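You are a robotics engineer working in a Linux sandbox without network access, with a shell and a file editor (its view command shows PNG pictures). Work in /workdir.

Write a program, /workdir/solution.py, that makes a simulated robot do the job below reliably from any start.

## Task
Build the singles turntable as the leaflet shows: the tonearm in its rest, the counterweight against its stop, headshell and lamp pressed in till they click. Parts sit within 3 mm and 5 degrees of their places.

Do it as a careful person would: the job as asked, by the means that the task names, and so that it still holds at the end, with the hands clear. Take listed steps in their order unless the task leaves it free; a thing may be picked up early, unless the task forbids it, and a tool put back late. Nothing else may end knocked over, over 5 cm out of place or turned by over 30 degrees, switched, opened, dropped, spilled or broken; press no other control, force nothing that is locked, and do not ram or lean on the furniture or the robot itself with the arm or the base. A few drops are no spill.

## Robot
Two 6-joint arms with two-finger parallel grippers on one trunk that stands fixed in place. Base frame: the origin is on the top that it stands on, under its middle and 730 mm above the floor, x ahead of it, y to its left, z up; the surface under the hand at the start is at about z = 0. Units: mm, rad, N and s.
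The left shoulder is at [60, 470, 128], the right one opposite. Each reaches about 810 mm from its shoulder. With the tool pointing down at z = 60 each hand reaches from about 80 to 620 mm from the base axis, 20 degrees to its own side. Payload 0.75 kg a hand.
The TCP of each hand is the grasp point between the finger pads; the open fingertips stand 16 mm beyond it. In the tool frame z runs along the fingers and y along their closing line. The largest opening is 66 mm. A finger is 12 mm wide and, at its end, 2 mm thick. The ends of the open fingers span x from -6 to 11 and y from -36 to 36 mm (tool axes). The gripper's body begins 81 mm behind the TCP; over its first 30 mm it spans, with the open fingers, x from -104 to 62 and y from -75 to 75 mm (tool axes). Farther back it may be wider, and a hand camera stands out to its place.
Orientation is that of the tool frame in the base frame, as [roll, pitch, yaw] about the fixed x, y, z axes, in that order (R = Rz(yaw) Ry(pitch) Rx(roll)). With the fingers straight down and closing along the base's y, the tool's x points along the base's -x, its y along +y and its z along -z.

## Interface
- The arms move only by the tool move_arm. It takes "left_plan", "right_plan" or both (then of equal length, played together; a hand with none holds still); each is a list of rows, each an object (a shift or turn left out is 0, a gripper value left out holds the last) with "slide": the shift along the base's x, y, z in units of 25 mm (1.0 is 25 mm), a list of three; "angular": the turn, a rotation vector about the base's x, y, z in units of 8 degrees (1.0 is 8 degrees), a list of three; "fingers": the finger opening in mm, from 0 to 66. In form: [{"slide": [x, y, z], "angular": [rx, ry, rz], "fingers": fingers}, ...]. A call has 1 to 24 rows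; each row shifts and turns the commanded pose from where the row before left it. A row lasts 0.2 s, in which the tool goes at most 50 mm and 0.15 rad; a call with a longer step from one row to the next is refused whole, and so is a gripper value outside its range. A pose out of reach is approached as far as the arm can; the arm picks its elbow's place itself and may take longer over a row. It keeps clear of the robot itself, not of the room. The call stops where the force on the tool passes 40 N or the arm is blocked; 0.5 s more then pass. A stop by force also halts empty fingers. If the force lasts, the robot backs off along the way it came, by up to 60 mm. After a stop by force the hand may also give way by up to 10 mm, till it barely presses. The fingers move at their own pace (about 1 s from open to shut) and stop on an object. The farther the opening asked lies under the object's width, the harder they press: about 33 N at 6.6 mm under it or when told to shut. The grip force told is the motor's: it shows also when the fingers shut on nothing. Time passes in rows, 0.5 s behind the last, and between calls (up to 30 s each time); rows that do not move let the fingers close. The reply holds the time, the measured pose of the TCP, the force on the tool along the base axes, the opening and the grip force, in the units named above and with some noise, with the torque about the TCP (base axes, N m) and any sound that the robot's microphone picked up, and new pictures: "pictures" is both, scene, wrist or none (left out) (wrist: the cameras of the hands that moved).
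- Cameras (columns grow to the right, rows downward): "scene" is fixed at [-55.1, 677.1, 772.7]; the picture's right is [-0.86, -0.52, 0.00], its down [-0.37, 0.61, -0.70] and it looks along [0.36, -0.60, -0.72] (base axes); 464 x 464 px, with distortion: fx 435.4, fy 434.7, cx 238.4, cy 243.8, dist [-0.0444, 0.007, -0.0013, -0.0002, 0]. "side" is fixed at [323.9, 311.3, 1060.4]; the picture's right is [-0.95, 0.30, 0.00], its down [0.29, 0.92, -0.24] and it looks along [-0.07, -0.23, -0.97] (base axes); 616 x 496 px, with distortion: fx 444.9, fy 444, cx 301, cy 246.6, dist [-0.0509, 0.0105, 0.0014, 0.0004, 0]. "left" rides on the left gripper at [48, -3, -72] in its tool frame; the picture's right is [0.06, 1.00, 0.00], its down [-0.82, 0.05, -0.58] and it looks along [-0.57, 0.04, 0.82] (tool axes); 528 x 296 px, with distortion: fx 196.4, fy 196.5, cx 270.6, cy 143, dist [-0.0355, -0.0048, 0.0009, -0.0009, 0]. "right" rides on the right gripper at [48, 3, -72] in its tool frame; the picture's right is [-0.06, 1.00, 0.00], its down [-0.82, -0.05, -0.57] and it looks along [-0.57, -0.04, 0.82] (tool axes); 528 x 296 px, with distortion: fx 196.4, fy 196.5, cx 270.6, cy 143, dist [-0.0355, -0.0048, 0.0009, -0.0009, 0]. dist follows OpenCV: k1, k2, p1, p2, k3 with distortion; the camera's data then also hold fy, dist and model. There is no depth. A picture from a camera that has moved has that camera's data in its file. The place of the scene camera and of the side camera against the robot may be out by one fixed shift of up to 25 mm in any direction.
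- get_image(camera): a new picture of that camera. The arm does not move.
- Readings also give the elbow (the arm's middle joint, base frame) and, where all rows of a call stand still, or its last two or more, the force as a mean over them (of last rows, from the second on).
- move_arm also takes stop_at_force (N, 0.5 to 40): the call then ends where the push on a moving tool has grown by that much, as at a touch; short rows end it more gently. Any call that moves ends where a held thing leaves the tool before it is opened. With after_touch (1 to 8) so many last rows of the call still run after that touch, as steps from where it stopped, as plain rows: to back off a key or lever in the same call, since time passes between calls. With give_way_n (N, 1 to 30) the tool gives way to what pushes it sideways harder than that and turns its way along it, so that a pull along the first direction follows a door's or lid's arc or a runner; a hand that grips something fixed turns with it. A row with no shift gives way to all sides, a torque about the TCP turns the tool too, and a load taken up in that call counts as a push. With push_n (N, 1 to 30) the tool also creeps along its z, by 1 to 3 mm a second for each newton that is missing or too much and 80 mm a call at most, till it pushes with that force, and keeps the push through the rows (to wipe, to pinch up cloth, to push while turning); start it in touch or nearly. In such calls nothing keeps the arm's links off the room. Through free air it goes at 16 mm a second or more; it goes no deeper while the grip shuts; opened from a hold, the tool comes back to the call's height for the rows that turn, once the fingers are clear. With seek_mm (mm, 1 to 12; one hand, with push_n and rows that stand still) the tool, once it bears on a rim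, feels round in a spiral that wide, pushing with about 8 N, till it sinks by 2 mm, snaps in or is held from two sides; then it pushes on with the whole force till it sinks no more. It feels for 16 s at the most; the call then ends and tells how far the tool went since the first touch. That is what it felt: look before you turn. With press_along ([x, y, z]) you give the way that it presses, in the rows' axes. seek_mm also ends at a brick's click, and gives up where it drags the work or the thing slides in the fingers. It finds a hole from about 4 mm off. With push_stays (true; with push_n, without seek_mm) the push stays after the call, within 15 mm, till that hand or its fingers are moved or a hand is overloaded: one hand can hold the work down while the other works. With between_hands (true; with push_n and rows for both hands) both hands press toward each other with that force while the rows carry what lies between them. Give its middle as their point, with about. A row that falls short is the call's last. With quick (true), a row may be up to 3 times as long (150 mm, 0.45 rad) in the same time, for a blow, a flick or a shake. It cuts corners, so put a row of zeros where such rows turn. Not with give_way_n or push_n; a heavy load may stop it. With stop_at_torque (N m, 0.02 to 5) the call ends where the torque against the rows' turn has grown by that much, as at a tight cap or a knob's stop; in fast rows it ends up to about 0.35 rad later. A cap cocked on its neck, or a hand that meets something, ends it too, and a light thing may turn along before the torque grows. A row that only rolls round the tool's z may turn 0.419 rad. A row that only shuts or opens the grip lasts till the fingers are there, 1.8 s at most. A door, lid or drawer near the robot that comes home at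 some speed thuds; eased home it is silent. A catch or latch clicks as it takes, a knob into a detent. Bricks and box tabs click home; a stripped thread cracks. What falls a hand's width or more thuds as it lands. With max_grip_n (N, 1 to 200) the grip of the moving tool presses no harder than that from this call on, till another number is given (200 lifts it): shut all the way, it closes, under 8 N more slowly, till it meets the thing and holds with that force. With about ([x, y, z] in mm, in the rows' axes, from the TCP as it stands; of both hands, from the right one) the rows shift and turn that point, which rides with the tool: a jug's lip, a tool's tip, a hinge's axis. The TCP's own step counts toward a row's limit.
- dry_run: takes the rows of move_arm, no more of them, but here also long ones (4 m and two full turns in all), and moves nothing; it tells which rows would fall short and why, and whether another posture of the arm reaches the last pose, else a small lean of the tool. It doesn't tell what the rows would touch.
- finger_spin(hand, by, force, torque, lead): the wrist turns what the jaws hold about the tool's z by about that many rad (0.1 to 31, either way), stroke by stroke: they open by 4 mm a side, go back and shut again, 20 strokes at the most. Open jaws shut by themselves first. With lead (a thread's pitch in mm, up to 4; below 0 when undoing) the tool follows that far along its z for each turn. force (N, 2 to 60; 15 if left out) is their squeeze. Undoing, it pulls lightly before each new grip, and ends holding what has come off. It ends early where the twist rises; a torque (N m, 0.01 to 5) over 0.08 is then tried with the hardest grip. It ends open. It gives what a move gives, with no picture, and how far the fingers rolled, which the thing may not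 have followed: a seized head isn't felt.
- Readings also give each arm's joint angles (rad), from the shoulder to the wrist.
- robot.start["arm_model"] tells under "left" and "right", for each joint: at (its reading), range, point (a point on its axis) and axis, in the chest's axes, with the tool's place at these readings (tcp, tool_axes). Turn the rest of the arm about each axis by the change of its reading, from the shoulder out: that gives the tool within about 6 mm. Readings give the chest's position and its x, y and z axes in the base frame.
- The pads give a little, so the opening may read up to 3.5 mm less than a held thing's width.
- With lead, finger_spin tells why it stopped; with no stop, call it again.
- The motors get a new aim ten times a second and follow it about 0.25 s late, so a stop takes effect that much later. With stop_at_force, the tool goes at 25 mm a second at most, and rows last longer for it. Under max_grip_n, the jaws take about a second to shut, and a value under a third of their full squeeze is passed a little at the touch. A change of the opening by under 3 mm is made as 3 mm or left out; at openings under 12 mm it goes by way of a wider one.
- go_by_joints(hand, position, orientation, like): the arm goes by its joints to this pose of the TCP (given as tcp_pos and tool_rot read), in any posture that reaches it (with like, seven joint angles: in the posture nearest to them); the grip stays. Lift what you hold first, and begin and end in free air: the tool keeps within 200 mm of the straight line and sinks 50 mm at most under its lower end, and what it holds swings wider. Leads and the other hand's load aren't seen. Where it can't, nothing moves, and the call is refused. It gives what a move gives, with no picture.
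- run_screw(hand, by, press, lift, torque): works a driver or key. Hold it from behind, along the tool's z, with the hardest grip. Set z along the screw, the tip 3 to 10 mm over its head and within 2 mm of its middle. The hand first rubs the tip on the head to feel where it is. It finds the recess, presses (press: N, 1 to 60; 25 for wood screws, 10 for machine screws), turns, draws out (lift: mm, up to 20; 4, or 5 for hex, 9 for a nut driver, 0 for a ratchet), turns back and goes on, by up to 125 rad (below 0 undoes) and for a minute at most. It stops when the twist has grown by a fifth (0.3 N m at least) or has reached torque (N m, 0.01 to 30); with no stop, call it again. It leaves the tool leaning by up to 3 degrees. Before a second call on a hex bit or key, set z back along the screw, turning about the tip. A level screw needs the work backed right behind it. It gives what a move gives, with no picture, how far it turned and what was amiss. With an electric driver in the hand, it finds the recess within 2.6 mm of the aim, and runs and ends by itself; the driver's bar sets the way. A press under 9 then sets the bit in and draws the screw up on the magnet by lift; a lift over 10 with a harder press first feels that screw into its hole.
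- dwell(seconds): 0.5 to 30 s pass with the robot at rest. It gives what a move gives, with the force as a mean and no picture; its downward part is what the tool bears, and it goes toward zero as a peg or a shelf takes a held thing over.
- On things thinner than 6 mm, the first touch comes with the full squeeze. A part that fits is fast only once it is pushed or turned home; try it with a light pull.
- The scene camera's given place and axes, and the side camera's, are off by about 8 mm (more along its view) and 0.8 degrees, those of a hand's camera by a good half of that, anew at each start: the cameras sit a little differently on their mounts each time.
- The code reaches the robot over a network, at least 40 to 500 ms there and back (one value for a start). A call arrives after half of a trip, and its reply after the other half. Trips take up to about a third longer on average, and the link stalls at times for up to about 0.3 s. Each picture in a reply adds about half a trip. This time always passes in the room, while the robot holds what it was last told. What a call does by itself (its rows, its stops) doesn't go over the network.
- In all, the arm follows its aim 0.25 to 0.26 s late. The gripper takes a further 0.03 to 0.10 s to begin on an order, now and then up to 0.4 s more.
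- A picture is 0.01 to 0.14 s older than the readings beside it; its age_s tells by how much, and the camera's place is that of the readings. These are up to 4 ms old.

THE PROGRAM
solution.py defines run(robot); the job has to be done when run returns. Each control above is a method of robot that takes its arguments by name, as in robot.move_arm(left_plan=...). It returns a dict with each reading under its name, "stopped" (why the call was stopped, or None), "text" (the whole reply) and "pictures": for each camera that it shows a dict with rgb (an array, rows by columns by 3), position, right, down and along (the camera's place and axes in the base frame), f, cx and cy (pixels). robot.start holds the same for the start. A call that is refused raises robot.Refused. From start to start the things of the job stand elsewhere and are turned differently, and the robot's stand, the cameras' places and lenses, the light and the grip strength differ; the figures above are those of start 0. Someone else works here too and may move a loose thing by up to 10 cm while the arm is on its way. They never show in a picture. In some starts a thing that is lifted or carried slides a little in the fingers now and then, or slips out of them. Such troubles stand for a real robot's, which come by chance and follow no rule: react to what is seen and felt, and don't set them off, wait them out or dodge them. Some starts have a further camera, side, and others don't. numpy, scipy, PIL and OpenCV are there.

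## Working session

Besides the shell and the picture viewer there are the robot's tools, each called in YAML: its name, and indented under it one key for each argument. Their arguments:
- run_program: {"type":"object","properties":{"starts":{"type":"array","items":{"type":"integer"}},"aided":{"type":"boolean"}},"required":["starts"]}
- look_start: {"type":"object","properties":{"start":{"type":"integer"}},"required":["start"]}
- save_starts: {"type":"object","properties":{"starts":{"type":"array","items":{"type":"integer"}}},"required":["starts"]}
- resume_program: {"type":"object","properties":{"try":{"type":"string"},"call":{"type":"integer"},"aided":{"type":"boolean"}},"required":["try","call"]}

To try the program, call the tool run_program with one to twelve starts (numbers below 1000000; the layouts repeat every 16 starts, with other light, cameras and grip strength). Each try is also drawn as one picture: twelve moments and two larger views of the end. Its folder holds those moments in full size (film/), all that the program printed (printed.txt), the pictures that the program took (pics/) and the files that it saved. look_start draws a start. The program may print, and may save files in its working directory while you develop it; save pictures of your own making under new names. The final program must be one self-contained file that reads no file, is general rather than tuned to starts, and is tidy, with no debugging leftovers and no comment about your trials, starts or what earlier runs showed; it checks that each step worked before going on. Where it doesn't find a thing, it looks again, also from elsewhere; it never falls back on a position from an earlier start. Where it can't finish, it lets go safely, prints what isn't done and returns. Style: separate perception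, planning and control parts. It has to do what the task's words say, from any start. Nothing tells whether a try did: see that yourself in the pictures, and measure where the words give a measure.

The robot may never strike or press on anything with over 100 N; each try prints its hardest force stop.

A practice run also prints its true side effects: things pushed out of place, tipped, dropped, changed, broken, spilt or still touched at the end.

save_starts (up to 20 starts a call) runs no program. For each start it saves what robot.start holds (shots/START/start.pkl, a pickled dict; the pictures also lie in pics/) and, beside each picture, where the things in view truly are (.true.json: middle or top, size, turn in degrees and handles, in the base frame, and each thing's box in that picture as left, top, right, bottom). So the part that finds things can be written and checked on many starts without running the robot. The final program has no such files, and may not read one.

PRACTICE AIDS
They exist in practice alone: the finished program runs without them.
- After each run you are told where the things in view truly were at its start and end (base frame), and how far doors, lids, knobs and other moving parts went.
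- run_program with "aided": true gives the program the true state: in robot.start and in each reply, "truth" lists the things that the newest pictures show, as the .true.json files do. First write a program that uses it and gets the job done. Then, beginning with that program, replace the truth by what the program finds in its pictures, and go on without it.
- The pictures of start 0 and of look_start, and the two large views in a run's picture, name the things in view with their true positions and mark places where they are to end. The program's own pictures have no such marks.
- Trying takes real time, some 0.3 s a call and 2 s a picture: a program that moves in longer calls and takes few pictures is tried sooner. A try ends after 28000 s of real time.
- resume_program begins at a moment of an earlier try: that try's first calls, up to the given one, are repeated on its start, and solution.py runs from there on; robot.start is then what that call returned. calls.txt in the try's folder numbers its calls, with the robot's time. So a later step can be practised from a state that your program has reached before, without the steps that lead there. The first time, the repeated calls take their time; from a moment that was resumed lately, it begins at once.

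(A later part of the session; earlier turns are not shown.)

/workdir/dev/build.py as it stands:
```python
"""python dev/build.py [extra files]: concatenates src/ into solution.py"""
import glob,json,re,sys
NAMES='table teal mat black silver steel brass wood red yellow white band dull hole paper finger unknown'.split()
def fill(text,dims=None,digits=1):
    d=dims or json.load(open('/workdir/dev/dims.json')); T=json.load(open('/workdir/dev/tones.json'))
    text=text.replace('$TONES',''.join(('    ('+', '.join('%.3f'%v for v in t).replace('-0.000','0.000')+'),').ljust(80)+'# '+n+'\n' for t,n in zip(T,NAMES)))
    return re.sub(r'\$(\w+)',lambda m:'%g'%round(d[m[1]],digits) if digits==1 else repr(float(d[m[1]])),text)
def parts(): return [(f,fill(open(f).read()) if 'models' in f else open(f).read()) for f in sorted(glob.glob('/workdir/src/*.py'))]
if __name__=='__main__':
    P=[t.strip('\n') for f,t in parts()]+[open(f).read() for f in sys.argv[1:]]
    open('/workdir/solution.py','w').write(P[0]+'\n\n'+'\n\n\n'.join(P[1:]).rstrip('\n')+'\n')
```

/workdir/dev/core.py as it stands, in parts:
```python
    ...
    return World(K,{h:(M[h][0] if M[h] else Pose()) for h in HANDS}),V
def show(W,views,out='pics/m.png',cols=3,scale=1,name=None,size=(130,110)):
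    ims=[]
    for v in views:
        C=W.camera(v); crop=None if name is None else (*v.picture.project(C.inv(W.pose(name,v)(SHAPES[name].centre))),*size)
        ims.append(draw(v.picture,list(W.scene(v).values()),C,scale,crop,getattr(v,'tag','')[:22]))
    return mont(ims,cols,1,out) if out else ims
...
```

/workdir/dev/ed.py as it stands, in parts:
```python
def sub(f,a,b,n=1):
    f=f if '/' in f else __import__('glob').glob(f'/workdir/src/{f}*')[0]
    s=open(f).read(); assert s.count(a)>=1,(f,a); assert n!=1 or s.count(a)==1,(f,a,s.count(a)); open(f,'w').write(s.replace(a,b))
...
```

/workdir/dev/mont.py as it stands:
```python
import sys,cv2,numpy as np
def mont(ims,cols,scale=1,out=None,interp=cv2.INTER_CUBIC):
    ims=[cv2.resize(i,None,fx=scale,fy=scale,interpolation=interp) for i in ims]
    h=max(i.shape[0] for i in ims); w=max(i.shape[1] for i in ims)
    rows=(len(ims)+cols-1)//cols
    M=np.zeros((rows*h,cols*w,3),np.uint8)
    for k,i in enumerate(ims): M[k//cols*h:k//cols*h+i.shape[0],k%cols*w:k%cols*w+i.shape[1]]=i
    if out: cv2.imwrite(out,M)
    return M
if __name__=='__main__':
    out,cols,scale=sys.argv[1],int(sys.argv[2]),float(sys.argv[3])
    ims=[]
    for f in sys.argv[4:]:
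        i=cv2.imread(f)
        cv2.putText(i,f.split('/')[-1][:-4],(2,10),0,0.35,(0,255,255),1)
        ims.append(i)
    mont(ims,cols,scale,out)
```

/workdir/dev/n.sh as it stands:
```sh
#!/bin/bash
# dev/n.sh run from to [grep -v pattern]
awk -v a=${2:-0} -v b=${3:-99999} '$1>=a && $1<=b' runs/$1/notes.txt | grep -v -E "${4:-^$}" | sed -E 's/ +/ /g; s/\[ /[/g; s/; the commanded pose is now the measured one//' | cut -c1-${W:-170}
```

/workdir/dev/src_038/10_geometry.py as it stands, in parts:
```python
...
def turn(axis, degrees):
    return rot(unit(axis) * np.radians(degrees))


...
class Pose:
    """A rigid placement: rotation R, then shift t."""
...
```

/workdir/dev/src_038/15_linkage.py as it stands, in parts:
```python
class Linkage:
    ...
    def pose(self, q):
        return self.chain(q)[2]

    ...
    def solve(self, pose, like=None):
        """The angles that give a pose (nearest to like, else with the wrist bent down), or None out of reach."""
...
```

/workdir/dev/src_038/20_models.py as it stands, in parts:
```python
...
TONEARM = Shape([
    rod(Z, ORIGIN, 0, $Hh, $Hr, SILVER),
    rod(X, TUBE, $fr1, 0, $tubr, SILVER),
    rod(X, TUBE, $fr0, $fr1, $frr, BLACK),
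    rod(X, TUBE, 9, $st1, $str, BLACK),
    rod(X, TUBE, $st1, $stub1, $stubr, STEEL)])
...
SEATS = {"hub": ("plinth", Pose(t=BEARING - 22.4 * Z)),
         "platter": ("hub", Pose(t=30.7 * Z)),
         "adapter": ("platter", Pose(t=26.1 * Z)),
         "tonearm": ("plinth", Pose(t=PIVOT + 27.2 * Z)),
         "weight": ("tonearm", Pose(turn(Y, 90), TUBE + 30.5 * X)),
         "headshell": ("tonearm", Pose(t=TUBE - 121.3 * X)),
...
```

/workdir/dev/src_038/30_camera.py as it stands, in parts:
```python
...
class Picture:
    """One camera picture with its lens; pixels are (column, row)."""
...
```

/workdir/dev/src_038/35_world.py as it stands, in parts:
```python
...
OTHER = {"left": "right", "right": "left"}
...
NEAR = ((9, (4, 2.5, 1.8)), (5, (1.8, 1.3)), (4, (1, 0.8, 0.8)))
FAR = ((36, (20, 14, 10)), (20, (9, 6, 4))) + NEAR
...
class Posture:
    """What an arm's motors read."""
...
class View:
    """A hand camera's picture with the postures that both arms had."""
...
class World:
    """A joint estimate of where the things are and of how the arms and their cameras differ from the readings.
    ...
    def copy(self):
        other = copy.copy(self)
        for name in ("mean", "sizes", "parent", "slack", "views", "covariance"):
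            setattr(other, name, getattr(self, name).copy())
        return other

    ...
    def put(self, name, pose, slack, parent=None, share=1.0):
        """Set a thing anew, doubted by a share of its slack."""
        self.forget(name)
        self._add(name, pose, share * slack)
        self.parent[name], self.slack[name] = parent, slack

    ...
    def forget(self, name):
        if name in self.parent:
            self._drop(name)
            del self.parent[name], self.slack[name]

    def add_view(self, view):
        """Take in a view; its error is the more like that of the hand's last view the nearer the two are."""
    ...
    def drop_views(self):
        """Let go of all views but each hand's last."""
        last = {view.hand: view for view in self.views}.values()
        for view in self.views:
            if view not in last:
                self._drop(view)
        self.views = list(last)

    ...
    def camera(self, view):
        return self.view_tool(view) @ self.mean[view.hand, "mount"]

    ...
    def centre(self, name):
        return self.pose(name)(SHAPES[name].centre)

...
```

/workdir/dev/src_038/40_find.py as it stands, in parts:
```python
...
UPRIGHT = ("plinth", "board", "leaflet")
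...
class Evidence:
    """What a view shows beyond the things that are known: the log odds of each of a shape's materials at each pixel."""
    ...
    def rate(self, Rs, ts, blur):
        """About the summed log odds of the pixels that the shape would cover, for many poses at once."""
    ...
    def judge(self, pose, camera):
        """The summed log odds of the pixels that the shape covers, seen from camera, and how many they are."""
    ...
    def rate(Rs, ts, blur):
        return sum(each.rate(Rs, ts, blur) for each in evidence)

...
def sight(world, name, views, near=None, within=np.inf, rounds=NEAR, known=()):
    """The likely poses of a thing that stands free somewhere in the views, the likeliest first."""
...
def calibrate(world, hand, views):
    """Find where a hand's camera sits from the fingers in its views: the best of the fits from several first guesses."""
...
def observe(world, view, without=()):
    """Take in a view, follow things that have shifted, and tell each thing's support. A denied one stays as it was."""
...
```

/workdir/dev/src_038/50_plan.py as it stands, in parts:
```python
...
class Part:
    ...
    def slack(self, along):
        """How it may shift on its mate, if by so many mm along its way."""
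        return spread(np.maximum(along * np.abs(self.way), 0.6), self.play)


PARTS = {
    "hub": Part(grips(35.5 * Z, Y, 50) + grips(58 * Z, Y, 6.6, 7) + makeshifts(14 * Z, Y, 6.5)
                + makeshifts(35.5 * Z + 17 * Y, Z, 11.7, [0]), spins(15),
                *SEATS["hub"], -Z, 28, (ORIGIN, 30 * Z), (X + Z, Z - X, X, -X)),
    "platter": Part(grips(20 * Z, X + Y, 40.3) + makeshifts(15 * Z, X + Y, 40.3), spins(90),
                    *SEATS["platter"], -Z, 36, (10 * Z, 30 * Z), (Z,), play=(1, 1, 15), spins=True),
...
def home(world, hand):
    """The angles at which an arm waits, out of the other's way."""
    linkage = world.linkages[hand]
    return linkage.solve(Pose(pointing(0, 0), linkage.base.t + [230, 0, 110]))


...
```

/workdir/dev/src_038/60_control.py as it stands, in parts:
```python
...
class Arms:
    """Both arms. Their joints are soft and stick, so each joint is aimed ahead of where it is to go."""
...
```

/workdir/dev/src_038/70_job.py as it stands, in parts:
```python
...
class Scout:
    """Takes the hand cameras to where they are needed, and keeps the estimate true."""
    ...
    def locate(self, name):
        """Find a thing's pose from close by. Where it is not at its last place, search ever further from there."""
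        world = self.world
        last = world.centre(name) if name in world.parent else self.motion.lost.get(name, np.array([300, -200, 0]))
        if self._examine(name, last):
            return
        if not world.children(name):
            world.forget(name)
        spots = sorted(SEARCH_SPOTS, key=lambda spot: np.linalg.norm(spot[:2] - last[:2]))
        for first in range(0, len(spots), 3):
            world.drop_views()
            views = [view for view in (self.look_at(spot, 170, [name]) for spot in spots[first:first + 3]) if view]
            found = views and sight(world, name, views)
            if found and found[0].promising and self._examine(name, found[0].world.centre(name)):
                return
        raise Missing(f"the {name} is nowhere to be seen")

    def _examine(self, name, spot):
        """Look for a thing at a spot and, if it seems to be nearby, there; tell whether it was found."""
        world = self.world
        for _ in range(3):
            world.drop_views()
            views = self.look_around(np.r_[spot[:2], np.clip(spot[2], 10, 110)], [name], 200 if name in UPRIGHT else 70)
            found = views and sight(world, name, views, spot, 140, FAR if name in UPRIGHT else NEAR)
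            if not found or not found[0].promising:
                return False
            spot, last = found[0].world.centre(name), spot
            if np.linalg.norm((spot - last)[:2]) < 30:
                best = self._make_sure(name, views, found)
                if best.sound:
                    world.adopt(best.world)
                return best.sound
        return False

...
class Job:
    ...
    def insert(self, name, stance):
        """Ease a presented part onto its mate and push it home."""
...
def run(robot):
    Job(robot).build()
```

```bash
cd /workdir; export OMP_NUM_THREADS=1 OPENBLAS_NUM_THREADS=1; cat > dev/plain.py <<'E'
# a World and views rebuilt from the pictures of a run without a record (needs shots/START/start.pkl)
import sys; sys.path.insert(0,'/workdir/dev')
from core import *
class Plain:
    def __init__(s,run):
        s.run=run; st=pickle.load(open(f"shots/{run.split('start')[1]}/start.pkl",'rb'))
        class R:
            start=st; Refused=ValueError
            def go_by_joints(**k): raise ValueError
        s.A=Arms(R); s.W=World(s.A.linkages,s.A.mounts)
        s.index=sorted(int(p.split('/')[-1].split('_')[0]) for p in glob.glob(f'runs/{run}/pics/*.png'))[4:]
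    def view(s,i,gap=66.):
        p=glob.glob(f'runs/{s.run}/pics/{i:03d}_*.png')[0]; h=p.split('_')[-1][:-4]
        d=json.load(open(p[:-3]+'json')); d['rgb']=cv2.imread(p)[:,:,::-1]; pic=Picture(d)
        q=s.A.linkages[h].solve(pic.told@s.A.mounts[h].inv)
        v=View(h,pic,{h:Posture(q,gap),OTHER[h]:Posture(home(s.W,OTHER[h]),66.)}); v.tag=str(i); return v
    def survey(s):
        V=[s.view(i,25. if k%4==1 else 66.) for k,i in enumerate(s.index[:8])]
        class M: pass
        M.arms,M.world,M.lost=s.A,s.W,{}
        sc=Scout(M)
        def sweep():
            for h in ('right','left'):
                for v in V:
                    if v.hand==h: s.W.add_view(v)
                calibrate(s.W,h,[v for v in V if v.hand==h])
            return V
        sc.sweep=sweep; sc.survey(); return V
E
cat > dev/y1.py <<'E'
from plain import *
P=Plain('039_start1054'); P.survey(); W=P.W
for n in W.parent: print(n,W.centre(n))
for i in (36,40,51,56): W.drop_views(); observe(W,P.view(i))
for n in ('hub','platter','adapter','tonearm'): W.forget(n)
for n in ('hub','platter','adapter'): W.put(n,SEATS[n][1],PARTS[n].slack(0),SEATS[n][0],0.7)
W.mean['platter']=W.mean['platter']@Pose(turn(Z,30))
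for i in (217,221): W.drop_views(); print({k:round(v.share,2) for k,v in observe(W,P.view(i)).items()})
pickle.dump(None,open('/tmp/x','wb'))
ims=[]
for pair in ((232,235),(245,248),(239,241,243)):
    T=W.copy(); T.drop_views(); V=[P.view(i) for i in pair]
    for v in V: observe(T,v)
    for k in range(3):
        F=sight(T,'tonearm',V,np.array([150,-20,20]),140)
        print(pair,[(f.world.centre('tonearm').round().tolist(),round(f.world.pose('tonearm').R[2,2],2),round(f.support.share,2),int(f.support.count),int(f.odds),int(f.pixels),round(f.merit,1),f.sound) for f in F[:2]])
    ims+=show(F[0].world,V[:2],None,scale=1.4)
mont(ims,2,1,'pics/m.png')
E
time python dev/y1.py
```

```text
plinth [324.96 102.05  53.36]
board [ 387.64 -209.96   29.99]
tonearm [ 429.35 -275.35   44.44]
weight [ 455.99 -191.33   31.8 ]
headshell [ 321.34 -239.57   33.95]
leaflet [669.72 115.61 132.5 ]
platter [338.63 396.41  12.96]
hub [511.27 -78.87  25.62]
adapter [ 401.96 -343.49    8.94]
lamp [ 358.92 -123.21   23.02]
{'plinth': np.float64(0.7), 'board': np.float64(0.67), 'weight': np.float64(0.76), 'headshell': np.float64(0.61), 'leaflet': np.float64(0.0), 'lamp': np.float64(0.65), 'hub': np.float64(0.74), 'platter': np.float64(0.72), 'adapter': np.float64(0.71), 'left finger 0': np.float64(0.28), 'left finger 1': np.float64(0.27), 'right finger 0': np.float64(0.0), 'right finger 1': np.float64(0.0)}
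{'plinth': np.float64(0.72), 'board': np.float64(0.73), 'weight': np.float64(0.75), 'headshell': np.float64(0.76), 'leaflet': np.float64(0.66), 'lamp': np.float64(0.71), 'hub': np.float64(0.7), 'platter': np.float64(0.7), 'adapter': np.float64(0.7), 'left finger 0': np.float64(0.27), 'left finger 1': np.float64(0.44), 'right finger 0': np.float64(0.0), 'right finger 1': np.float64(0.0)}
(232, 235) [([105.0, 80.0, 88.0], np.float64(0.09), np.float64(0.45), 41, -55, 735, np.float64(0.7), np.False_), ([125.0, 77.0, 91.0], np.float64(-0.09), np.float64(0.45), 41, -83, 736, np.float64(-2.3), np.False_)]
(232, 235) [([230.0, 92.0, 176.0], np.float64(-0.29), np.float64(0.62), 4, 67, 101, np.float64(-37.8), np.False_), ([218.0, 108.0, 170.0], np.float64(0.28), np.float64(0.61), 3, 68, 100, np.float64(-37.9), np.False_)]
(232, 235) [([214.0, -33.0, 133.0], np.float64(0.0), 0.0, 0, 0, 0, np.float64(0.0), np.False_), ([201.0, -50.0, 133.0], np.float64(-0.0), 0.0, 0, 0, 0, np.float64(0.0), np.False_)]
(245, 248) [([218.0, 29.0, 75.0], np.float64(0.1), 0.0, 0, 0, 16, np.float64(-40.0), np.False_), ([226.0, 10.0, 77.0], np.float64(-0.1), 0.0, 0, 0, 16, np.float64(-40.0), np.False_)]
(245, 248) [([216.0, 33.0, 75.0], np.float64(0.14), np.float64(0.76), 1, 17, 36, np.float64(-39.3), np.False_), ([227.0, 16.0, 78.0], np.float64(-0.14), np.float64(0.76), 1, 13, 32, np.float64(-39.4), np.False_)]
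(245, 248) [([223.0, 4.0, 83.0], np.float64(-0.01), np.float64(0.87), 1, 15, 48, np.float64(-39.2), np.False_), ([245.0, 50.0, 110.0], np.float64(1.0), np.float64(0.87), 1, 0, 0, np.float64(-39.5), np.False_)]
(239, 241, 243) [([133.0, -3.0, 13.0], np.float64(0.98), np.float64(0.63), 238, 1430, 3872, np.float64(83.2), np.True_), ([133.0, -3.0, 13.0], np.float64(0.98), np.float64(0.63), 238, 1425, 3871, np.float64(82.8), np.True_)]
(239, 241, 243) [([133.0, -3.0, 13.0], np.float64(0.98), np.float64(0.63), 238, 1428, 3868, np.float64(82.5), np.True_), ([133.0, -3.0, 13.0], np.float64(0.98), np.float64(0.62), 238, 1429, 3867, np.float64(82.0), np.True_)]
(239, 241, 243) [([133.0, -3.0, 13.0], np.float64(0.98), np.float64(0.63), 237, 1426, 3869, np.float64(82.7), np.True_), ([133.0, -3.0, 13.0], np.float64(0.98), np.float64(0.63), 238, 1424, 3870, np.float64(82.5), np.True_)]
real	1m57.411s
user	1m54.771s
sys	0m1.253s
```

View /workdir/pics/m.png

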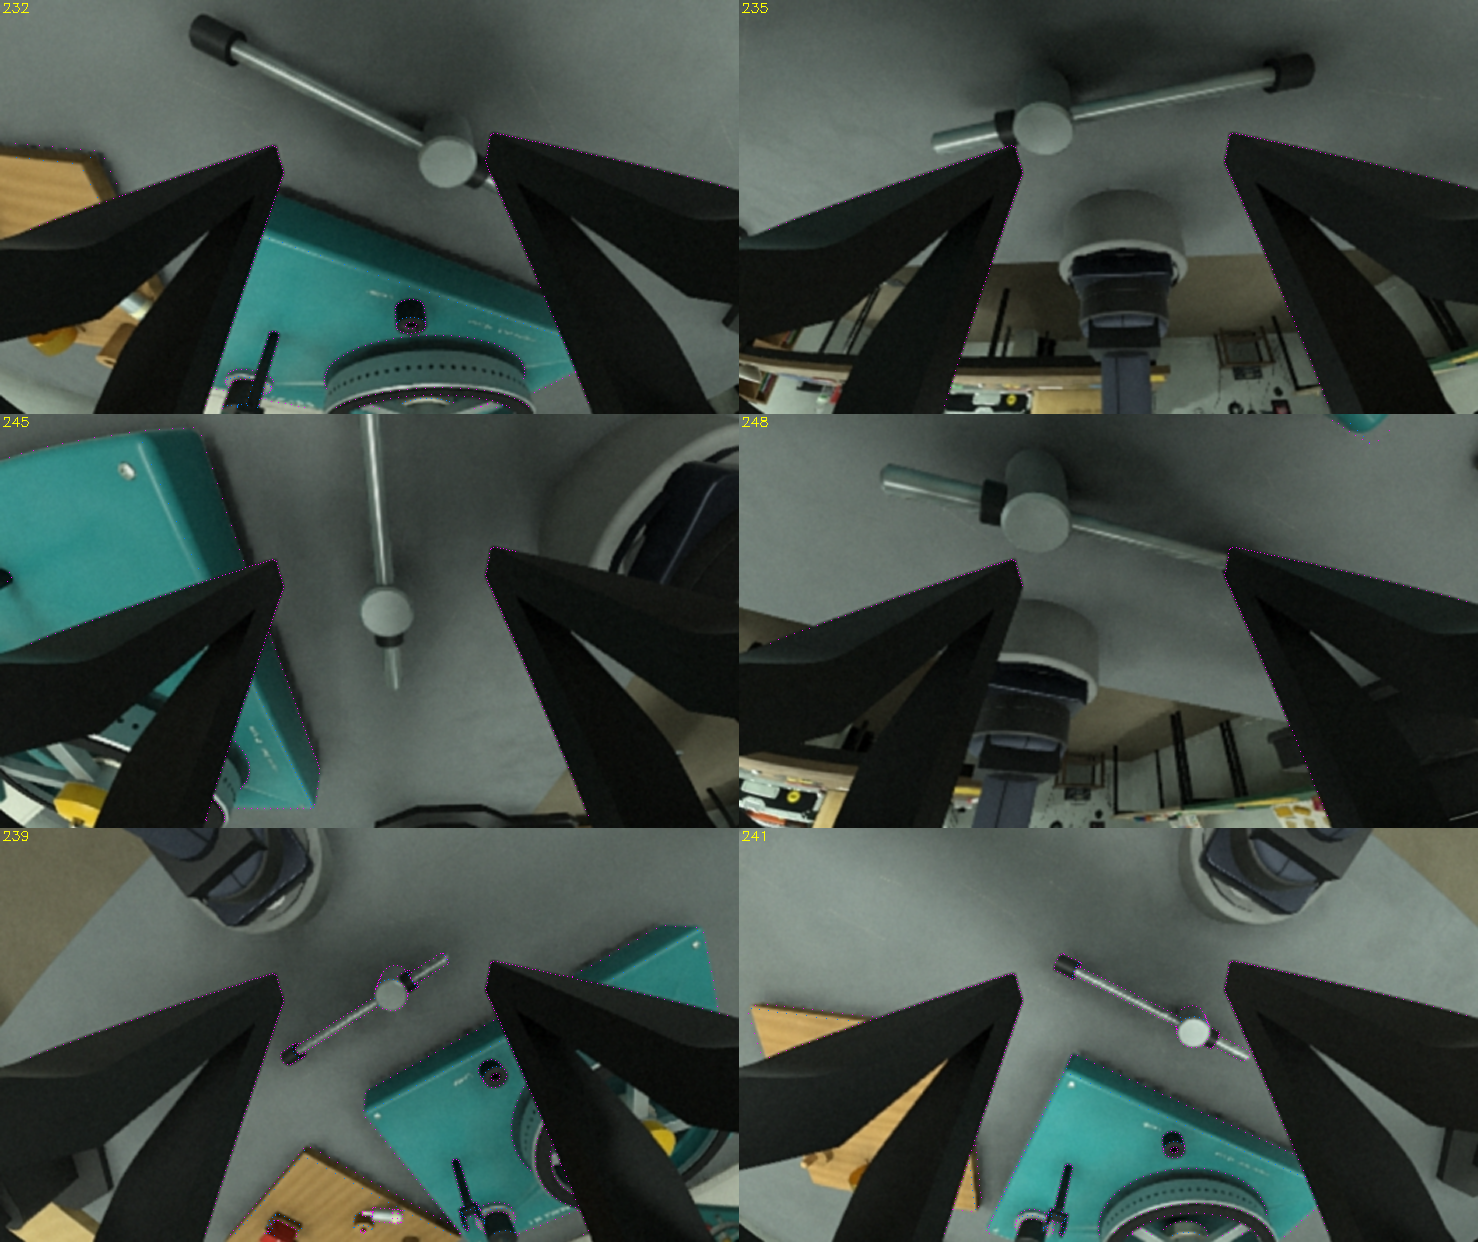

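```bash
cd /workdir; export OMP_NUM_THREADS=1 OPENBLAS_NUM_THREADS=1; cat > dev/y1.py <<'E'
from plain import *
P=Plain('039_start1054'); P.survey(); W=P.W
for i in (36,40,51,56): W.drop_views(); observe(W,P.view(i))
for n in ('hub','platter','adapter','tonearm'): W.forget(n)
for n in ('hub','platter','adapter'): W.put(n,SEATS[n][1],PARTS[n].slack(0),SEATS[n][0],0.7)
W.mean['platter']=W.mean['platter']@Pose(turn(Z,30))
for i in (217,221): W.drop_views(); observe(W,P.view(i))
def say(F): return [(f.world.centre('tonearm').round().tolist(),round(float(f.world.pose('tonearm').R[2,2]),2),round(float(f.support.share),2),int(f.support.count),int(f.odds),int(f.pixels),round(float(f.merit),1),bool(f.sound)) for f in F[:2]]
known=[]
for pair in ((239,241,243),(232,235),(245,248)):
    T=W.copy(); T.drop_views(); V=[P.view(i) for i in pair]
    for v in V: observe(T,v)
    F=sight(T,'tonearm',V,np.array([150,-20,20]),140,known=known)
    known=known or [F[0].world.pose('tonearm')]
    print(pair,say(F))
    ev=[Evidence(T,v,TONEARM) for v in V]; p=F[0].world.pose('tonearm')
    print('   rate',[[int(e.rate(p.R[None],p.t[None],b)[0]) for b in (2.0,1.0,0.7)] for e in ev],[e.judge(p,F[0].world.camera(v)).astype(int).tolist() for e,v in zip(ev,V)], [v.picture.cast for v in V])
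    if pair==(232,235):
        ims=[]
        for e in ev:
            for k in (SILVER,BLACK):
                o=e.odds[k]; ims.append(np.dstack([np.clip(-o*100,0,255),np.clip(o*60,0,255),0*o]).astype(np.uint8))
        mont(ims,2,1,'pics/m.png')
print(known[0].R,known[0].t)
E
time python dev/y1.py
```

```text
(239, 241, 243) [([133.0, -3.0, 13.0], 0.98, 0.62, 238, 1426, 3870, 82.1, True), ([133.0, -3.0, 13.0], 0.98, 0.62, 238, 1426, 3873, 81.9, True)]
   rate [[1179, 181, 256], [1831, 584, 614], [413, 29, 75]] [[360, 1539], [924, 1644], [141, 687]] [array([-0.02, -0.01,  0.09]), array([ 0.18, -0.01,  0.09]), array([ 0.04, -0.02,  0.09])]
(232, 235) [([134.0, -2.0, 13.0], 0.98, 0.72, 327, -392, 10876, 97.9, True), ([135.0, -6.0, 34.0], -0.98, 0.61, 337, -2730, 11926, 23.5, True)]
   rate [[2336, -647, -592], [1608, -2421, -2537]] [[-20, 4924], [-372, 5952]] [array([-0.02, -0.01,  0.09]), array([-0.1 , -0.02,  0.09])]
(245, 248) [([134.0, -0.0, 13.0], 0.98, 0.67, 277, -1504, 9873, 44.3, True), ([134.0, -4.0, 34.0], -0.98, 0.53, 279, -3455, 10913, -6.2, False)]
   rate [[4156, 2400, 2536], [-584, -4365, -4275]] [[1909, 3534], [-3414, 6339]] [array([-0.11, -0.02,  0.09]), array([-0.01, -0.01,  0.09])]
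[[-0.04 -1.    0.05]
 [ 0.98 -0.05 -0.18]
 [ 0.18  0.04  0.98]] [130.76  37.97   1.81]
real	1m37.592s
user	1m34.401s
sys	0m1.355s
```

View /workdir/pics/m.png

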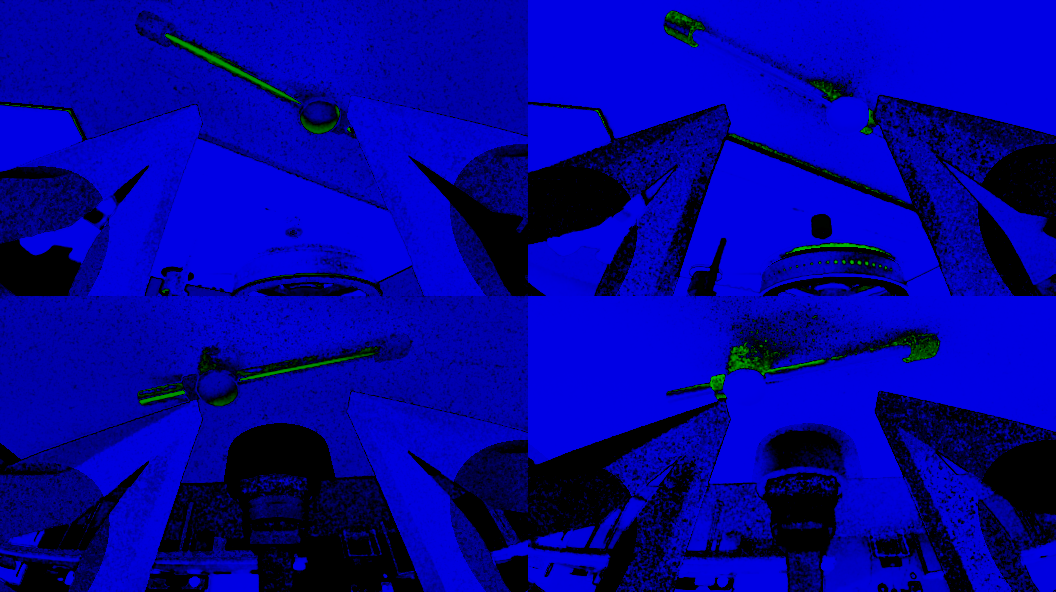

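```bash
cd /workdir; cat dev/ed.py; python - <<'E'
import sys; sys.path.insert(0,'dev')
from ed import *
sub('70','''            if found and found[0].promising and self._examine(name, found[0].world.centre(name)):
                return
''','''            best = found and found[0].promising and found[0].world
            if best and self._examine(name, best.centre(name), [best.pose(name)]):
                return
''')
sub('70','''    def _examine(self, name, spot):
        """Look for a thing at a spot and, if it seems to be nearby, there; tell whether it was found."""''',
'''    def _examine(self, name, spot, known=()):
        """Look for a thing at a spot, also in known poses, and then where it seems to be; tell whether it was found."""''')
sub('70','''sight(world, name, views, spot, 140, FAR if name in UPRIGHT else NEAR)''','''sight(world, name, views, spot, 140, FAR if name in UPRIGHT else NEAR, known)''')
sub('70','''            spot, last = found[0].world.centre(name), spot
''','''            spot, last, known = found[0].world.centre(name), spot, [found[0].world.pose(name)]
''')
E
diff -r src dev/src_038; python dev/build.py dev/trace.py; cat dev/m.sh; cat dev/trace.py | head -60
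```

```text
def sub(f,a,b,n=1):
    f=f if '/' in f else __import__('glob').glob(f'/workdir/src/{f}*')[0]
    s=open(f).read(); assert s.count(a)>=1,(f,a); assert n!=1 or s.count(a)==1,(f,a,s.count(a)); open(f,'w').write(s.replace(a,b))
def between(f,a,b,new):
    f=f if '/' in f else __import__('glob').glob(f'/workdir/src/{f}*')[0]
    s=open(f).read(); assert s.count(a)==1,(a,s.count(a)); i=s.index(a); j=s.index(b,i+1) if b else len(s); open(f,'w').write(s[:i]+new+s[j:])
diff -r src/70_job.py dev/src_038/70_job.py
104,105c104
<             best = found and found[0].promising and found[0].world
<             if best and self._examine(name, best.centre(name), [best.pose(name)]):
---
>             if found and found[0].promising and self._examine(name, found[0].world.centre(name)):
109,110c108,109
<     def _examine(self, name, spot, known=()):
<         """Look for a thing at a spot, also in known poses, and then where it seems to be; tell whether it was found."""
---
>     def _examine(self, name, spot):
>         """Look for a thing at a spot and, if it seems to be nearby, there; tell whether it was found."""
115c114
<             found = views and sight(world, name, views, spot, 140, FAR if name in UPRIGHT else NEAR, known)
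---
>             found = views and sight(world, name, views, spot, 140, FAR if name in UPRIGHT else NEAR)
118c117
<             spot, last, known = found[0].world.centre(name), spot, [found[0].world.pose(name)]
---
>             spot, last = found[0].world.centre(name), spot
#!/bin/bash
# dev/m.sh run from to [keep-supports regex] [grep -v]: compact notes
dev/n.sh $1 $2 $3 "=track [a-z]+ *$|${5:-^$}" | cat >/dev/null
awk -v a=${2:-0} -v b=${3:-99999} '$1>=a && $1<=b' runs/$1/notes.txt | grep -v -E "=track [a-z]+ *$|${5:-^$}" | python -c "
import sys,re
keep='${4:-zzz}'
for l in sys.stdin:
    l=re.sub(r'\b(plin|boar|plat|tone|weig|hub|adap|leaf|head|lamp)(\d+)/\d+!? ?',lambda m:m[0] if re.search(keep,m[1]) or '!' in m[0] else '',l)
    l=re.sub(r' +',' ',l).replace('[ ','[').replace('true-est','t-e').replace(' tilt ',' t'); l=re.sub(r' \(\d+s\)| yaw \S+| [a-z]+ at ',' ',l)
    print(l.rstrip()[:${W:-170}])
"
# dev harness: records calls, traces job steps, replays an earlier record before going live
import pickle as _pickle, traceback as _tb, time as _time, json as _json, os as _os
np.set_printoptions(precision=1,suppress=True,linewidth=220)
_TRUE={'spoked platter':'platter','spindle hub':'hub','tonearm':'tonearm','centre adapter':'adapter','counterweight':'weight','headshell':'headshell','stylus lamp':'lamp','turntable plinth':'plinth','parts board':'board','turntable leaflet':'leaflet'}
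class Done(BaseException): pass
class Rec:
    def __init__(s,robot,old=None):
        s.robot=robot; s.old=old or []; s.start=old[0][2] if old else robot.start; s.Refused=robot.Refused if robot else ValueError
        s.log=[('start',{},s.start)]; s.notes=[]; s.depth=0; s.t0=_time.time(); s.truth={}; s.snaps=[]
    def __getattr__(s,n):
        def g(**k):
            if len(s.log)<len(s.old):
                n0,k0,r=s.old[len(s.log)]
                if n0!=n or set(k0)!=set(k): raise Done(f'replay differs at {len(s.log)}: {n0} {set(k0)} / {n} {set(k)}')
            elif s.robot is None: raise Done('end of record')
            else:
                try: r=getattr(s.robot,n)(**k)
                except s.Refused as e: r=('refused',str(e))
            s.log.append((n,k,r))
            if isinstance(r,tuple): s.note('REFUSED',r[1][:200]); raise s.Refused(r[1])
            for t in r.get('truth') or []: s.truth[_TRUE.get(t['name'],t['name'])]=t
            lines=[l for l in r.get('text','').split('\n') if l and not l.startswith(('time_s','left_','right_','chest','truth','left joints','right joints','stopped in','force stops so far','stops so far'))]
            if n!='get_image' and (lines or r.get('stopped')): s.note('>>',(r.get('stopped') or '').replace('; the commanded pose is now the measured one','').replace('stopped in ',''),' | '.join(lines)[:400])
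            return r
        return g
    def note(s,*a):
        line=f'{len(s.log)-1:4d} '+' '*s.depth+' '.join(str(x) for x in a); s.notes.append(line)
        if s.robot is None and _os.environ.get('V'): print(line,flush=True)
    def save(s):
        for n,k,r in s.log:
            if isinstance(r,dict):
                for p in r.get('pictures',{}).values(): p['rgb']=np.asarray(p['rgb'],np.uint8)
        _pickle.dump((s.log,s.notes),open('rec.pkl','wb')); open('notes.txt','w').write('\n'.join(s.notes)+'\n')
REC=None; JOB=None
def _short(v):
    if isinstance(v,Stance): return f"<{v.hand} w{v.grip.width:g} d{v.grip.spot[2]:g} lean{degrees_between(v.tool.R[:,2],-Z):.0f} op{v.opening:.0f} c{v.cost:.1f}>"
    if isinstance(v,Misfit): return f'aside {v.aside:.1f} short {v.short:.1f} tilt {v.tilt:.1f}'
    if isinstance(v,Support): return f'{v.share*100:.0f}/{v.count:.0f}'
    if isinstance(v,Handover): return _short(v.giving)+_short(v.taking)+f' c{v.cost:.1f}'
    if isinstance(v,Pose): return str(v.t)
    if isinstance(v,(float,np.floating)): return f'{v:.2f}'
    if isinstance(v,tuple): return ' '.join(map(_short,v))
    if isinstance(v,(str,int,bool,np.bool_)): return str(v)
    if isinstance(v,dict) and v and isinstance(next(iter(v.values())),Support): return ' '.join(f'{k[:4]}{s.share*100:.0f}/{s.count:.0f}'+'!'*int(s.denies) for k,s in v.items() if s.count>8 and 'finger' not in k)
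    if isinstance(v,list) and v and isinstance(v[0],Sighting): return ' '.join(f'[m{f.merit:.0f} s{f.support.share:.2f}/{f.support.count:.0f} o{f.odds/max(f.pixels,1):.1f}]' for f in v[:3])
    return ''
def _where(name):
    W=JOB.world
    if name not in W.parent: return '-'
    P=JOB.motion.pose(name); c=P(SHAPES[name].centre)
    out=f'{name} at {c} tilt {degrees_between(P.R[:,2],Z):.1f}'
    if name in REC.truth: t=REC.truth[name]; out+=f" true-est {np.array(t['centre'])-c} tilt {t['tilt']} yaw {t['yaw']}"
    return out
def _trace(owner,name,enter=False,after=None):
    f=owner[name] if isinstance(owner,dict) else getattr(owner,name,None)
    if f is None: return
    def g(*a,**k):
        label=name+' '+' '.join(x for x in a if isinstance(x,str)); t=_time.time()
        if enter: REC.note(label,f'({_time.time()-REC.t0:.0f}s)'); REC.depth+=1
        try: r=f(*a,**k)
```

run_program:
  starts: [1054,241,242,244,246,247,249,250,252,253,254,255]
  aided: true

```text
start 1054: the program ran to its end; ended at 1059 s after 393 calls; force stops 0; side effects: none; picture: runs/041_start1054/film.png
truly, at the start (base frame, mm): spoked platter middle [339.0, 394.0, 12.0], turned -47.0 degrees; spindle hub middle [510.0, -81.0, 25.0], turned 108.0 degrees; tonearm middle [428.0, -276.0, 45.0], turned -70.0 degrees; centre adapter middle [401.0, -343.0, 8.0], turned 102.0 degrees; counterweight middle [454.0, -193.0, 32.0], turned -70.0 degrees; headshell middle [321.0, -240.0, 35.0], turned -70.0 degrees; stylus lamp middle [358.0, -125.0, 24.0], turned -46.0 degrees; turntable plinth middle [325.0, 100.0, 54.0], turned -90.0 degrees; parts board middle [386.0, -211.0, 31.0], turned -70.0 degrees; turntable leaflet middle [670.0, 112.0, 133.0], turned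 -89.0 degrees
truly, at the end (base frame, mm): spoked platter middle [329.0, 140.0, 66.0], turned -60.0 degrees; spindle hub middle [330.0, 140.0, 61.0], turned -125.0 degrees; tonearm middle [357.0, -5.0, 91.0], turned -91.0 degrees; centre adapter middle [330.0, 140.0, 86.0], turned 44.0 degrees; counterweight middle [425.0, -6.0, 101.0], turned -91.0 degrees; headshell middle [252.0, -4.0, 97.0], turned -91.0 degrees; stylus lamp middle [228.0, 65.0, 71.0], turned -140.0 degrees; parts board middle [386.0, -211.0, 31.0], turned -70.0 degrees; turntable plinth middle [325.0, 100.0, 54.0], turned -90.0 degrees
Trouble: the lamp is no longer where it was.
The turntable is built.

start 241: the program ran to its end; ended at 887 s after 364 calls; force stops 0; side effects: none; picture: runs/041_start241/film.png
truly, at the start (base frame, mm): spoked platter middle [295.0, 387.0, 12.0], turned -83.0 degrees; spindle hub middle [89.0, -98.0, 39.0], turned 179.0 degrees; tonearm middle [242.0, -280.0, 45.0], turned -90.0 degrees; centre adapter middle [237.0, -346.0, 8.0], turned -163.0 degrees; counterweight middle [295.0, -211.0, 32.0], turned -90.0 degrees; headshell middle [154.0, -210.0, 35.0], turned -90.0 degrees; stylus lamp middle [206.0, -124.0, 24.0], turned -90.0 degrees; turntable plinth middle [225.0, 100.0, 54.0], turned -90.0 degrees; turntable leaflet middle [537.0, 23.0, 133.0], turned -83.0 degrees; parts board middle [225.0, -205.0, 31.0], turned -90.0 degrees
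truly, at the end (base frame, mm): spoked platter middle [229.0, 140.0, 66.0], turned -150.0 degrees; spindle hub middle [230.0, 140.0, 61.0], turned -105.0 degrees; tonearm middle [257.0, -5.0, 91.0], turned -90.0 degrees; centre adapter middle [230.0, 140.0, 86.0], turned 153.0 degrees; counterweight middle [326.0, -5.0, 101.0], turned -90.0 degrees; headshell middle [153.0, -5.0, 97.0], turned -90.0 degrees; stylus lamp middle [128.0, 65.0, 71.0], turned -96.0 degrees; parts board middle [225.0, -205.0, 31.0], turned -90.0 degrees; turntable plinth middle [225.0, 100.0, 54.0], turned -90.0 degrees
Trouble: the weight does not seem to sit right.
Trouble: the fingers have not got hold of the lamp.
The turntable is built.

start 242: the program ran to its end; ended at 871 s after 308 calls; force stops 0; side effects: none; picture: runs/041_start242/film.png
truly, at the start (base frame, mm): spoked platter middle [155.0, 270.0, 12.0], turned -92.0 degrees; spindle hub middle [442.0, -92.0, 39.0], turned 60.0 degrees; tonearm middle [324.0, -465.0, 45.0], turned -84.0 degrees; centre adapter middle [319.0, -230.0, 8.0], turned -167.0 degrees; counterweight middle [369.0, -391.0, 32.0], turned -84.0 degrees; headshell middle [228.0, -405.0, 35.0], turned -84.0 degrees; stylus lamp middle [268.0, -314.0, 23.0], turned -73.0 degrees; parts board middle [299.0, -393.0, 31.0], turned -84.0 degrees; turntable plinth middle [275.0, -50.0, 54.0], turned -90.0 degrees
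truly, at the end (base frame, mm): spoked platter middle [279.0, -10.0, 66.0], turned -120.0 degrees; spindle hub middle [280.0, -10.0, 61.0], turned 111.0 degrees; tonearm middle [307.0, -155.0, 91.0], turned -90.0 degrees; centre adapter middle [280.0, -10.0, 86.0], turned 107.0 degrees; counterweight middle [376.0, -155.0, 101.0], turned -90.0 degrees; headshell middle [203.0, -156.0, 97.0], turned -90.0 degrees; stylus lamp middle [178.0, -85.0, 71.0], turned -175.0 degrees; parts board middle [299.0, -393.0, 31.0], turned -84.0 degrees
The turntable is built.

start 244: the program ran to its end; ended at 987 s after 376 calls; force stops 0; side effects: none; picture: runs/041_start244/film.png
truly, at the start (base frame, mm): spoked platter middle [334.0, 333.0, 12.0], turned -16.0 degrees; spindle hub middle [358.0, -218.0, 55.0], turned 4.0 degrees; tonearm middle [341.0, -366.0, 45.0], turned -98.0 degrees; centre adapter middle [216.0, -185.0, 17.0], turned -43.0 degrees; counterweight middle [402.0, -305.0, 32.0], turned -98.0 degrees; headshell middle [262.0, -285.0, 35.0], turned -98.0 degrees; stylus lamp middle [291.0, -246.0, 24.0], turned -144.0 degrees; turntable plinth middle [275.0, 50.0, 54.0], turned -90.0 degrees; parts board middle [334.0, -290.0, 31.0], turned -98.0 degrees; turntable leaflet middle [615.0, 52.0, 133.0], turned -91.0 degrees
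truly, at the end (base frame, mm): spoked platter middle [280.0, 90.0, 66.0], turned -60.0 degrees; spindle hub middle [280.0, 90.0, 61.0], turned 104.0 degrees; tonearm middle [307.0, -55.0, 91.0], turned -90.0 degrees; centre adapter middle [280.0, 90.0, 86.0], turned -133.0 degrees; counterweight middle [376.0, -55.0, 101.0], turned -90.0 degrees; headshell middle [203.0, -54.0, 97.0], turned -90.0 degrees; stylus lamp middle [178.0, 15.0, 71.0], turned -175.0 degrees; parts board middle [334.0, -289.0, 31.0], turned -98.0 degrees
Trouble: the hub has slipped out of the fingers.
Trouble: the platter has slipped out of the fingers.
The turntable is built.

start 246: the program ran to its end; ended at 846 s after 342 calls; force stops 0; side effects: none; picture: runs/041_start246/film.png
truly, at the start (base frame, mm): spoked platter middle [212.0, 316.0, 12.0], turned 175.0 degrees; spindle hub middle [330.0, -145.0, 39.0], turned 84.0 degrees; tonearm middle [190.0, -322.0, 45.0], turned -97.0 degrees; centre adapter middle [440.0, -221.0, 8.0], turned 130.0 degrees; counterweight middle [250.0, -259.0, 32.0], turned -97.0 degrees; headshell middle [110.0, -242.0, 35.0], turned -97.0 degrees; stylus lamp middle [140.0, -150.0, 24.0], turned -22.0 degrees; turntable plinth middle [275.0, 50.0, 54.0], turned -90.0 degrees; turntable leaflet middle [573.0, 126.0, 133.0], turned -95.0 degrees; parts board middle [181.0, -245.0, 31.0], turned -97.0 degrees
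truly, at the end (base frame, mm): spoked platter middle [280.0, 90.0, 66.0], turned 120.0 degrees; spindle hub middle [280.0, 90.0, 61.0], turned 113.0 degrees; tonearm middle [307.0, -55.0, 91.0], turned -90.0 degrees; centre adapter middle [280.0, 90.0, 86.0], turned 61.0 degrees; counterweight middle [376.0, -55.0, 101.0], turned -90.0 degrees; headshell middle [203.0, -56.0, 97.0], turned -90.0 degrees; stylus lamp middle [178.0, 15.0, 71.0], turned -64.0 degrees; parts board middle [181.0, -245.0, 31.0], turned -97.0 degrees
Trouble: the adapter is no longer where it was.
The turntable is built.

start 247: the program ran to its end; ended at 738 s after 313 calls; force stops 0; side effects: none; picture: runs/041_start247/film.png
truly, at the start (base frame, mm): spoked platter middle [240.0, 385.0, 12.0], turned 81.0 degrees; spindle hub middle [112.0, -300.0, 39.0], turned 65.0 degrees; tonearm middle [302.0, -349.0, 45.0], turned -77.0 degrees; centre adapter middle [391.0, -233.0, 17.0], turned 174.0 degrees; counterweight middle [338.0, -269.0, 32.0], turned -77.0 degrees; headshell middle [200.0, -301.0, 35.0], turned -77.0 degrees; stylus lamp middle [209.0, -175.0, 21.0], turned 106.0 degrees; turntable plinth middle [275.0, 50.0, 54.0], turned -90.0 degrees; turntable leaflet middle [544.0, 35.0, 133.0], turned -86.0 degrees; parts board middle [268.0, -280.0, 31.0], turned -77.0 degrees
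truly, at the end (base frame, mm): spoked platter middle [280.0, 90.0, 66.0], turned 0.0 degrees; spindle hub middle [280.0, 90.0, 61.0], turned -128.0 degrees; tonearm middle [307.0, -55.0, 91.0], turned -90.0 degrees; centre adapter middle [280.0, 90.0, 86.0], turned -105.0 degrees; counterweight middle [376.0, -55.0, 101.0], turned -90.0 degrees; headshell middle [203.0, -54.0, 97.0], turned -90.0 degrees; stylus lamp middle [178.0, 15.0, 71.0], turned 47.0 degrees; parts board middle [268.0, -280.0, 31.0], turned -77.0 degrees
The turntable is built.

start 249: the program ran to its end; ended at 1246 s after 406 calls; force stops 0; side effects: none; picture: runs/041_start249/film.png
truly, at the start (base frame, mm): spoked platter middle [238.0, 302.0, 12.0], turned 58.0 degrees; spindle hub middle [402.0, -424.0, 39.0], turned -104.0 degrees; tonearm middle [278.0, -386.0, 45.0], turned -105.0 degrees; centre adapter middle [419.0, -307.0, 17.0], turned -22.0 degrees; counterweight middle [347.0, -333.0, 32.0], turned -105.0 degrees; headshell middle [211.0, -295.0, 35.0], turned -105.0 degrees; stylus lamp middle [311.0, -168.0, 7.0], turned -47.0 degrees; parts board middle [281.0, -309.0, 31.0], turned -105.0 degrees
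truly, at the end (base frame, mm): spoked platter middle [280.0, 40.0, 66.0], turned 31.0 degrees; spindle hub middle [280.0, 40.0, 61.0], turned -45.0 degrees; tonearm middle [307.0, -105.0, 91.0], turned -90.0 degrees; centre adapter middle [280.0, 40.0, 86.0], turned 47.0 degrees; counterweight middle [376.0, -105.0, 101.0], turned -90.0 degrees; headshell middle [203.0, -104.0, 97.0], turned -90.0 degrees; stylus lamp middle [178.0, -35.0, 71.0], turned -87.0 degrees; parts board middle [281.0, -310.0, 31.0], turned -105.0 degrees
The turntable is built.

start 250: the program ran to its end; ended at 831 s after 333 calls; force stops 0; side effects: none; picture: runs/041_start250/film.png
truly, at the start (base frame, mm): spoked platter middle [330.0, 375.0, 12.0], turned 8.0 degrees; spindle hub middle [364.0, -175.0, 36.0], turned -68.0 degrees; tonearm middle [266.0, -314.0, 45.0], turned -90.0 degrees; centre adapter middle [69.0, -117.0, 8.0], turned -46.0 degrees; counterweight middle [319.0, -245.0, 32.0], turned -90.0 degrees; headshell middle [177.0, -245.0, 35.0], turned -90.0 degrees; stylus lamp middle [214.0, -169.0, 23.0], turned -11.0 degrees; parts board middle [249.0, -239.0, 31.0], turned -90.0 degrees; turntable plinth middle [225.0, 100.0, 54.0], turned -90.0 degrees; turntable leaflet middle [557.0, 129.0, 133.0], turned -87.0 degrees
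truly, at the end (base frame, mm): spoked platter middle [231.0, 140.0, 66.0], turned -59.0 degrees; spindle hub middle [230.0, 140.0, 61.0], turned -161.0 degrees; tonearm middle [257.0, -5.0, 91.0], turned -90.0 degrees; centre adapter middle [230.0, 140.0, 86.0], turned -136.0 degrees; counterweight middle [326.0, -5.0, 101.0], turned -90.0 degrees; headshell middle [153.0, -4.0, 97.0], turned -90.0 degrees; stylus lamp middle [128.0, 65.0, 71.0], turned 147.0 degrees; parts board middle [249.0, -239.0, 31.0], turned -90.0 degrees; turntable plinth middle [225.0, 100.0, 54.0], turned -90.0 degrees
Trouble: the weight has slipped out of the fingers.
The turntable is built.

start 252: the program ran to its end; ended at 682 s after 294 calls; force stops 0; side effects: none; picture: runs/041_start252/film.png
truly, at the start (base frame, mm): spoked platter middle [355.0, 379.0, 12.0], turned -16.0 degrees; spindle hub middle [403.0, -351.0, 39.0], turned 94.0 degrees; tonearm middle [386.0, -263.0, 45.0], turned -85.0 degrees; centre adapter middle [207.0, -106.0, 8.0], turned -178.0 degrees; counterweight middle [432.0, -190.0, 32.0], turned -85.0 degrees; headshell middle [291.0, -202.0, 35.0], turned -85.0 degrees; stylus lamp middle [330.0, -124.0, 23.0], turned -34.0 degrees; parts board middle [362.0, -190.0, 31.0], turned -85.0 degrees; turntable plinth middle [325.0, 100.0, 54.0], turned -90.0 degrees; turntable leaflet middle [609.0, 170.0, 133.0], turned -93.0 degrees
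truly, at the end (base frame, mm): spoked platter middle [329.0, 140.0, 66.0], turned -60.0 degrees; spindle hub middle [330.0, 140.0, 61.0], turned -131.0 degrees; tonearm middle [357.0, -5.0, 91.0], turned -91.0 degrees; centre adapter middle [330.0, 140.0, 86.0], turned 153.0 degrees; counterweight middle [425.0, -6.0, 101.0], turned -91.0 degrees; headshell middle [252.0, -4.0, 97.0], turned -91.0 degrees; stylus lamp middle [228.0, 65.0, 71.0], turned -29.0 degrees; parts board middle [362.0, -190.0, 31.0], turned -85.0 degrees; turntable plinth middle [325.0, 100.0, 54.0], turned -90.0 degrees
The turntable is built.

start 253: the program ran to its end; ended at 628 s after 284 calls; force stops 0; side effects: none; picture: runs/041_start253/film.png
truly, at the start (base frame, mm): spoked platter middle [223.0, 260.0, 12.0], turned -115.0 degrees; spindle hub middle [336.0, -559.0, 39.0], turned 90.0 degrees; tonearm middle [343.0, -480.0, 45.0], turned -90.0 degrees; centre adapter middle [173.0, -313.0, 8.0], turned 59.0 degrees; counterweight middle [395.0, -411.0, 32.0], turned -90.0 degrees; headshell middle [254.0, -410.0, 35.0], turned -90.0 degrees; stylus lamp middle [308.0, -396.0, 24.0], turned -31.0 degrees; parts board middle [325.0, -405.0, 31.0], turned -90.0 degrees; turntable plinth middle [325.0, -100.0, 54.0], turned -90.0 degrees
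truly, at the end (base frame, mm): spoked platter middle [330.0, -60.0, 66.0], turned -150.0 degrees; spindle hub middle [330.0, -60.0, 61.0], turned 150.0 degrees; tonearm middle [357.0, -205.0, 91.0], turned -90.0 degrees; centre adapter middle [330.0, -60.0, 86.0], turned 74.0 degrees; counterweight middle [426.0, -205.0, 101.0], turned -90.0 degrees; headshell middle [253.0, -206.0, 97.0], turned -90.0 degrees; stylus lamp middle [228.0, -135.0, 71.0], turned 135.0 degrees; parts board middle [325.0, -405.0, 31.0], turned -90.0 degrees; turntable plinth middle [325.0, -100.0, 54.0], turned -90.0 degrees
The turntable is built.

start 254: the program ran to its end; ended at 819 s after 332 calls; force stops 0; side effects: none; picture: runs/041_start254/film.png
truly, at the start (base frame, mm): spoked platter middle [339.0, 394.0, 12.0], turned -47.0 degrees; spindle hub middle [510.0, -81.0, 25.0], turned 108.0 degrees; tonearm middle [428.0, -276.0, 45.0], turned -70.0 degrees; centre adapter middle [401.0, -343.0, 8.0], turned 102.0 degrees; counterweight middle [454.0, -193.0, 32.0], turned -70.0 degrees; headshell middle [321.0, -240.0, 35.0], turned -70.0 degrees; stylus lamp middle [358.0, -125.0, 24.0], turned -46.0 degrees; turntable plinth middle [325.0, 100.0, 54.0], turned -90.0 degrees; parts board middle [386.0, -211.0, 31.0], turned -70.0 degrees; turntable leaflet middle [670.0, 112.0, 133.0], turned -89.0 degrees
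truly, at the end (base frame, mm): spoked platter middle [329.0, 140.0, 66.0], turned -60.0 degrees; spindle hub middle [330.0, 140.0, 61.0], turned -124.0 degrees; tonearm middle [357.0, -5.0, 91.0], turned -91.0 degrees; centre adapter middle [330.0, 140.0, 86.0], turned 44.0 degrees; counterweight middle [425.0, -6.0, 101.0], turned -91.0 degrees; headshell middle [252.0, -4.0, 97.0], turned -91.0 degrees; stylus lamp middle [227.0, 65.0, 71.0], turned 85.0 degrees; parts board middle [386.0, -211.0, 31.0], turned -70.0 degrees; turntable plinth middle [325.0, 100.0, 54.0], turned -90.0 degrees
The turntable is built.

start 255: the program ran to its end; ended at 844 s after 312 calls; force stops 0; side effects: none; picture: runs/041_start255/film.png
truly, at the start (base frame, mm): spoked platter middle [283.0, 293.0, 12.0], turned 163.0 degrees; spindle hub middle [328.0, -243.0, 41.0], turned -152.0 degrees; tonearm middle [364.0, -416.0, 45.0], turned -77.0 degrees; centre adapter middle [440.0, -224.0, 16.0], turned -149.0 degrees; counterweight middle [400.0, -337.0, 32.0], turned -77.0 degrees; headshell middle [261.0, -368.0, 35.0], turned -77.0 degrees; stylus lamp middle [216.0, -240.0, 7.0], turned -49.0 degrees; parts board middle [330.0, -347.0, 31.0], turned -77.0 degrees
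truly, at the end (base frame, mm): spoked platter middle [280.0, 40.0, 66.0], turned 105.0 degrees; spindle hub middle [280.0, 40.0, 61.0], turned 78.0 degrees; tonearm middle [307.0, -105.0, 91.0], turned -90.0 degrees; centre adapter middle [280.0, 40.0, 86.0], turned -105.0 degrees; counterweight middle [376.0, -105.0, 101.0], turned -90.0 degrees; headshell middle [203.0, -104.0, 97.0], turned -90.0 degrees; stylus lamp middle [178.0, -35.0, 71.0], turned 71.0 degrees; parts board middle [330.0, -347.0, 31.0], turned -77.0 degrees
The turntable is built.
```

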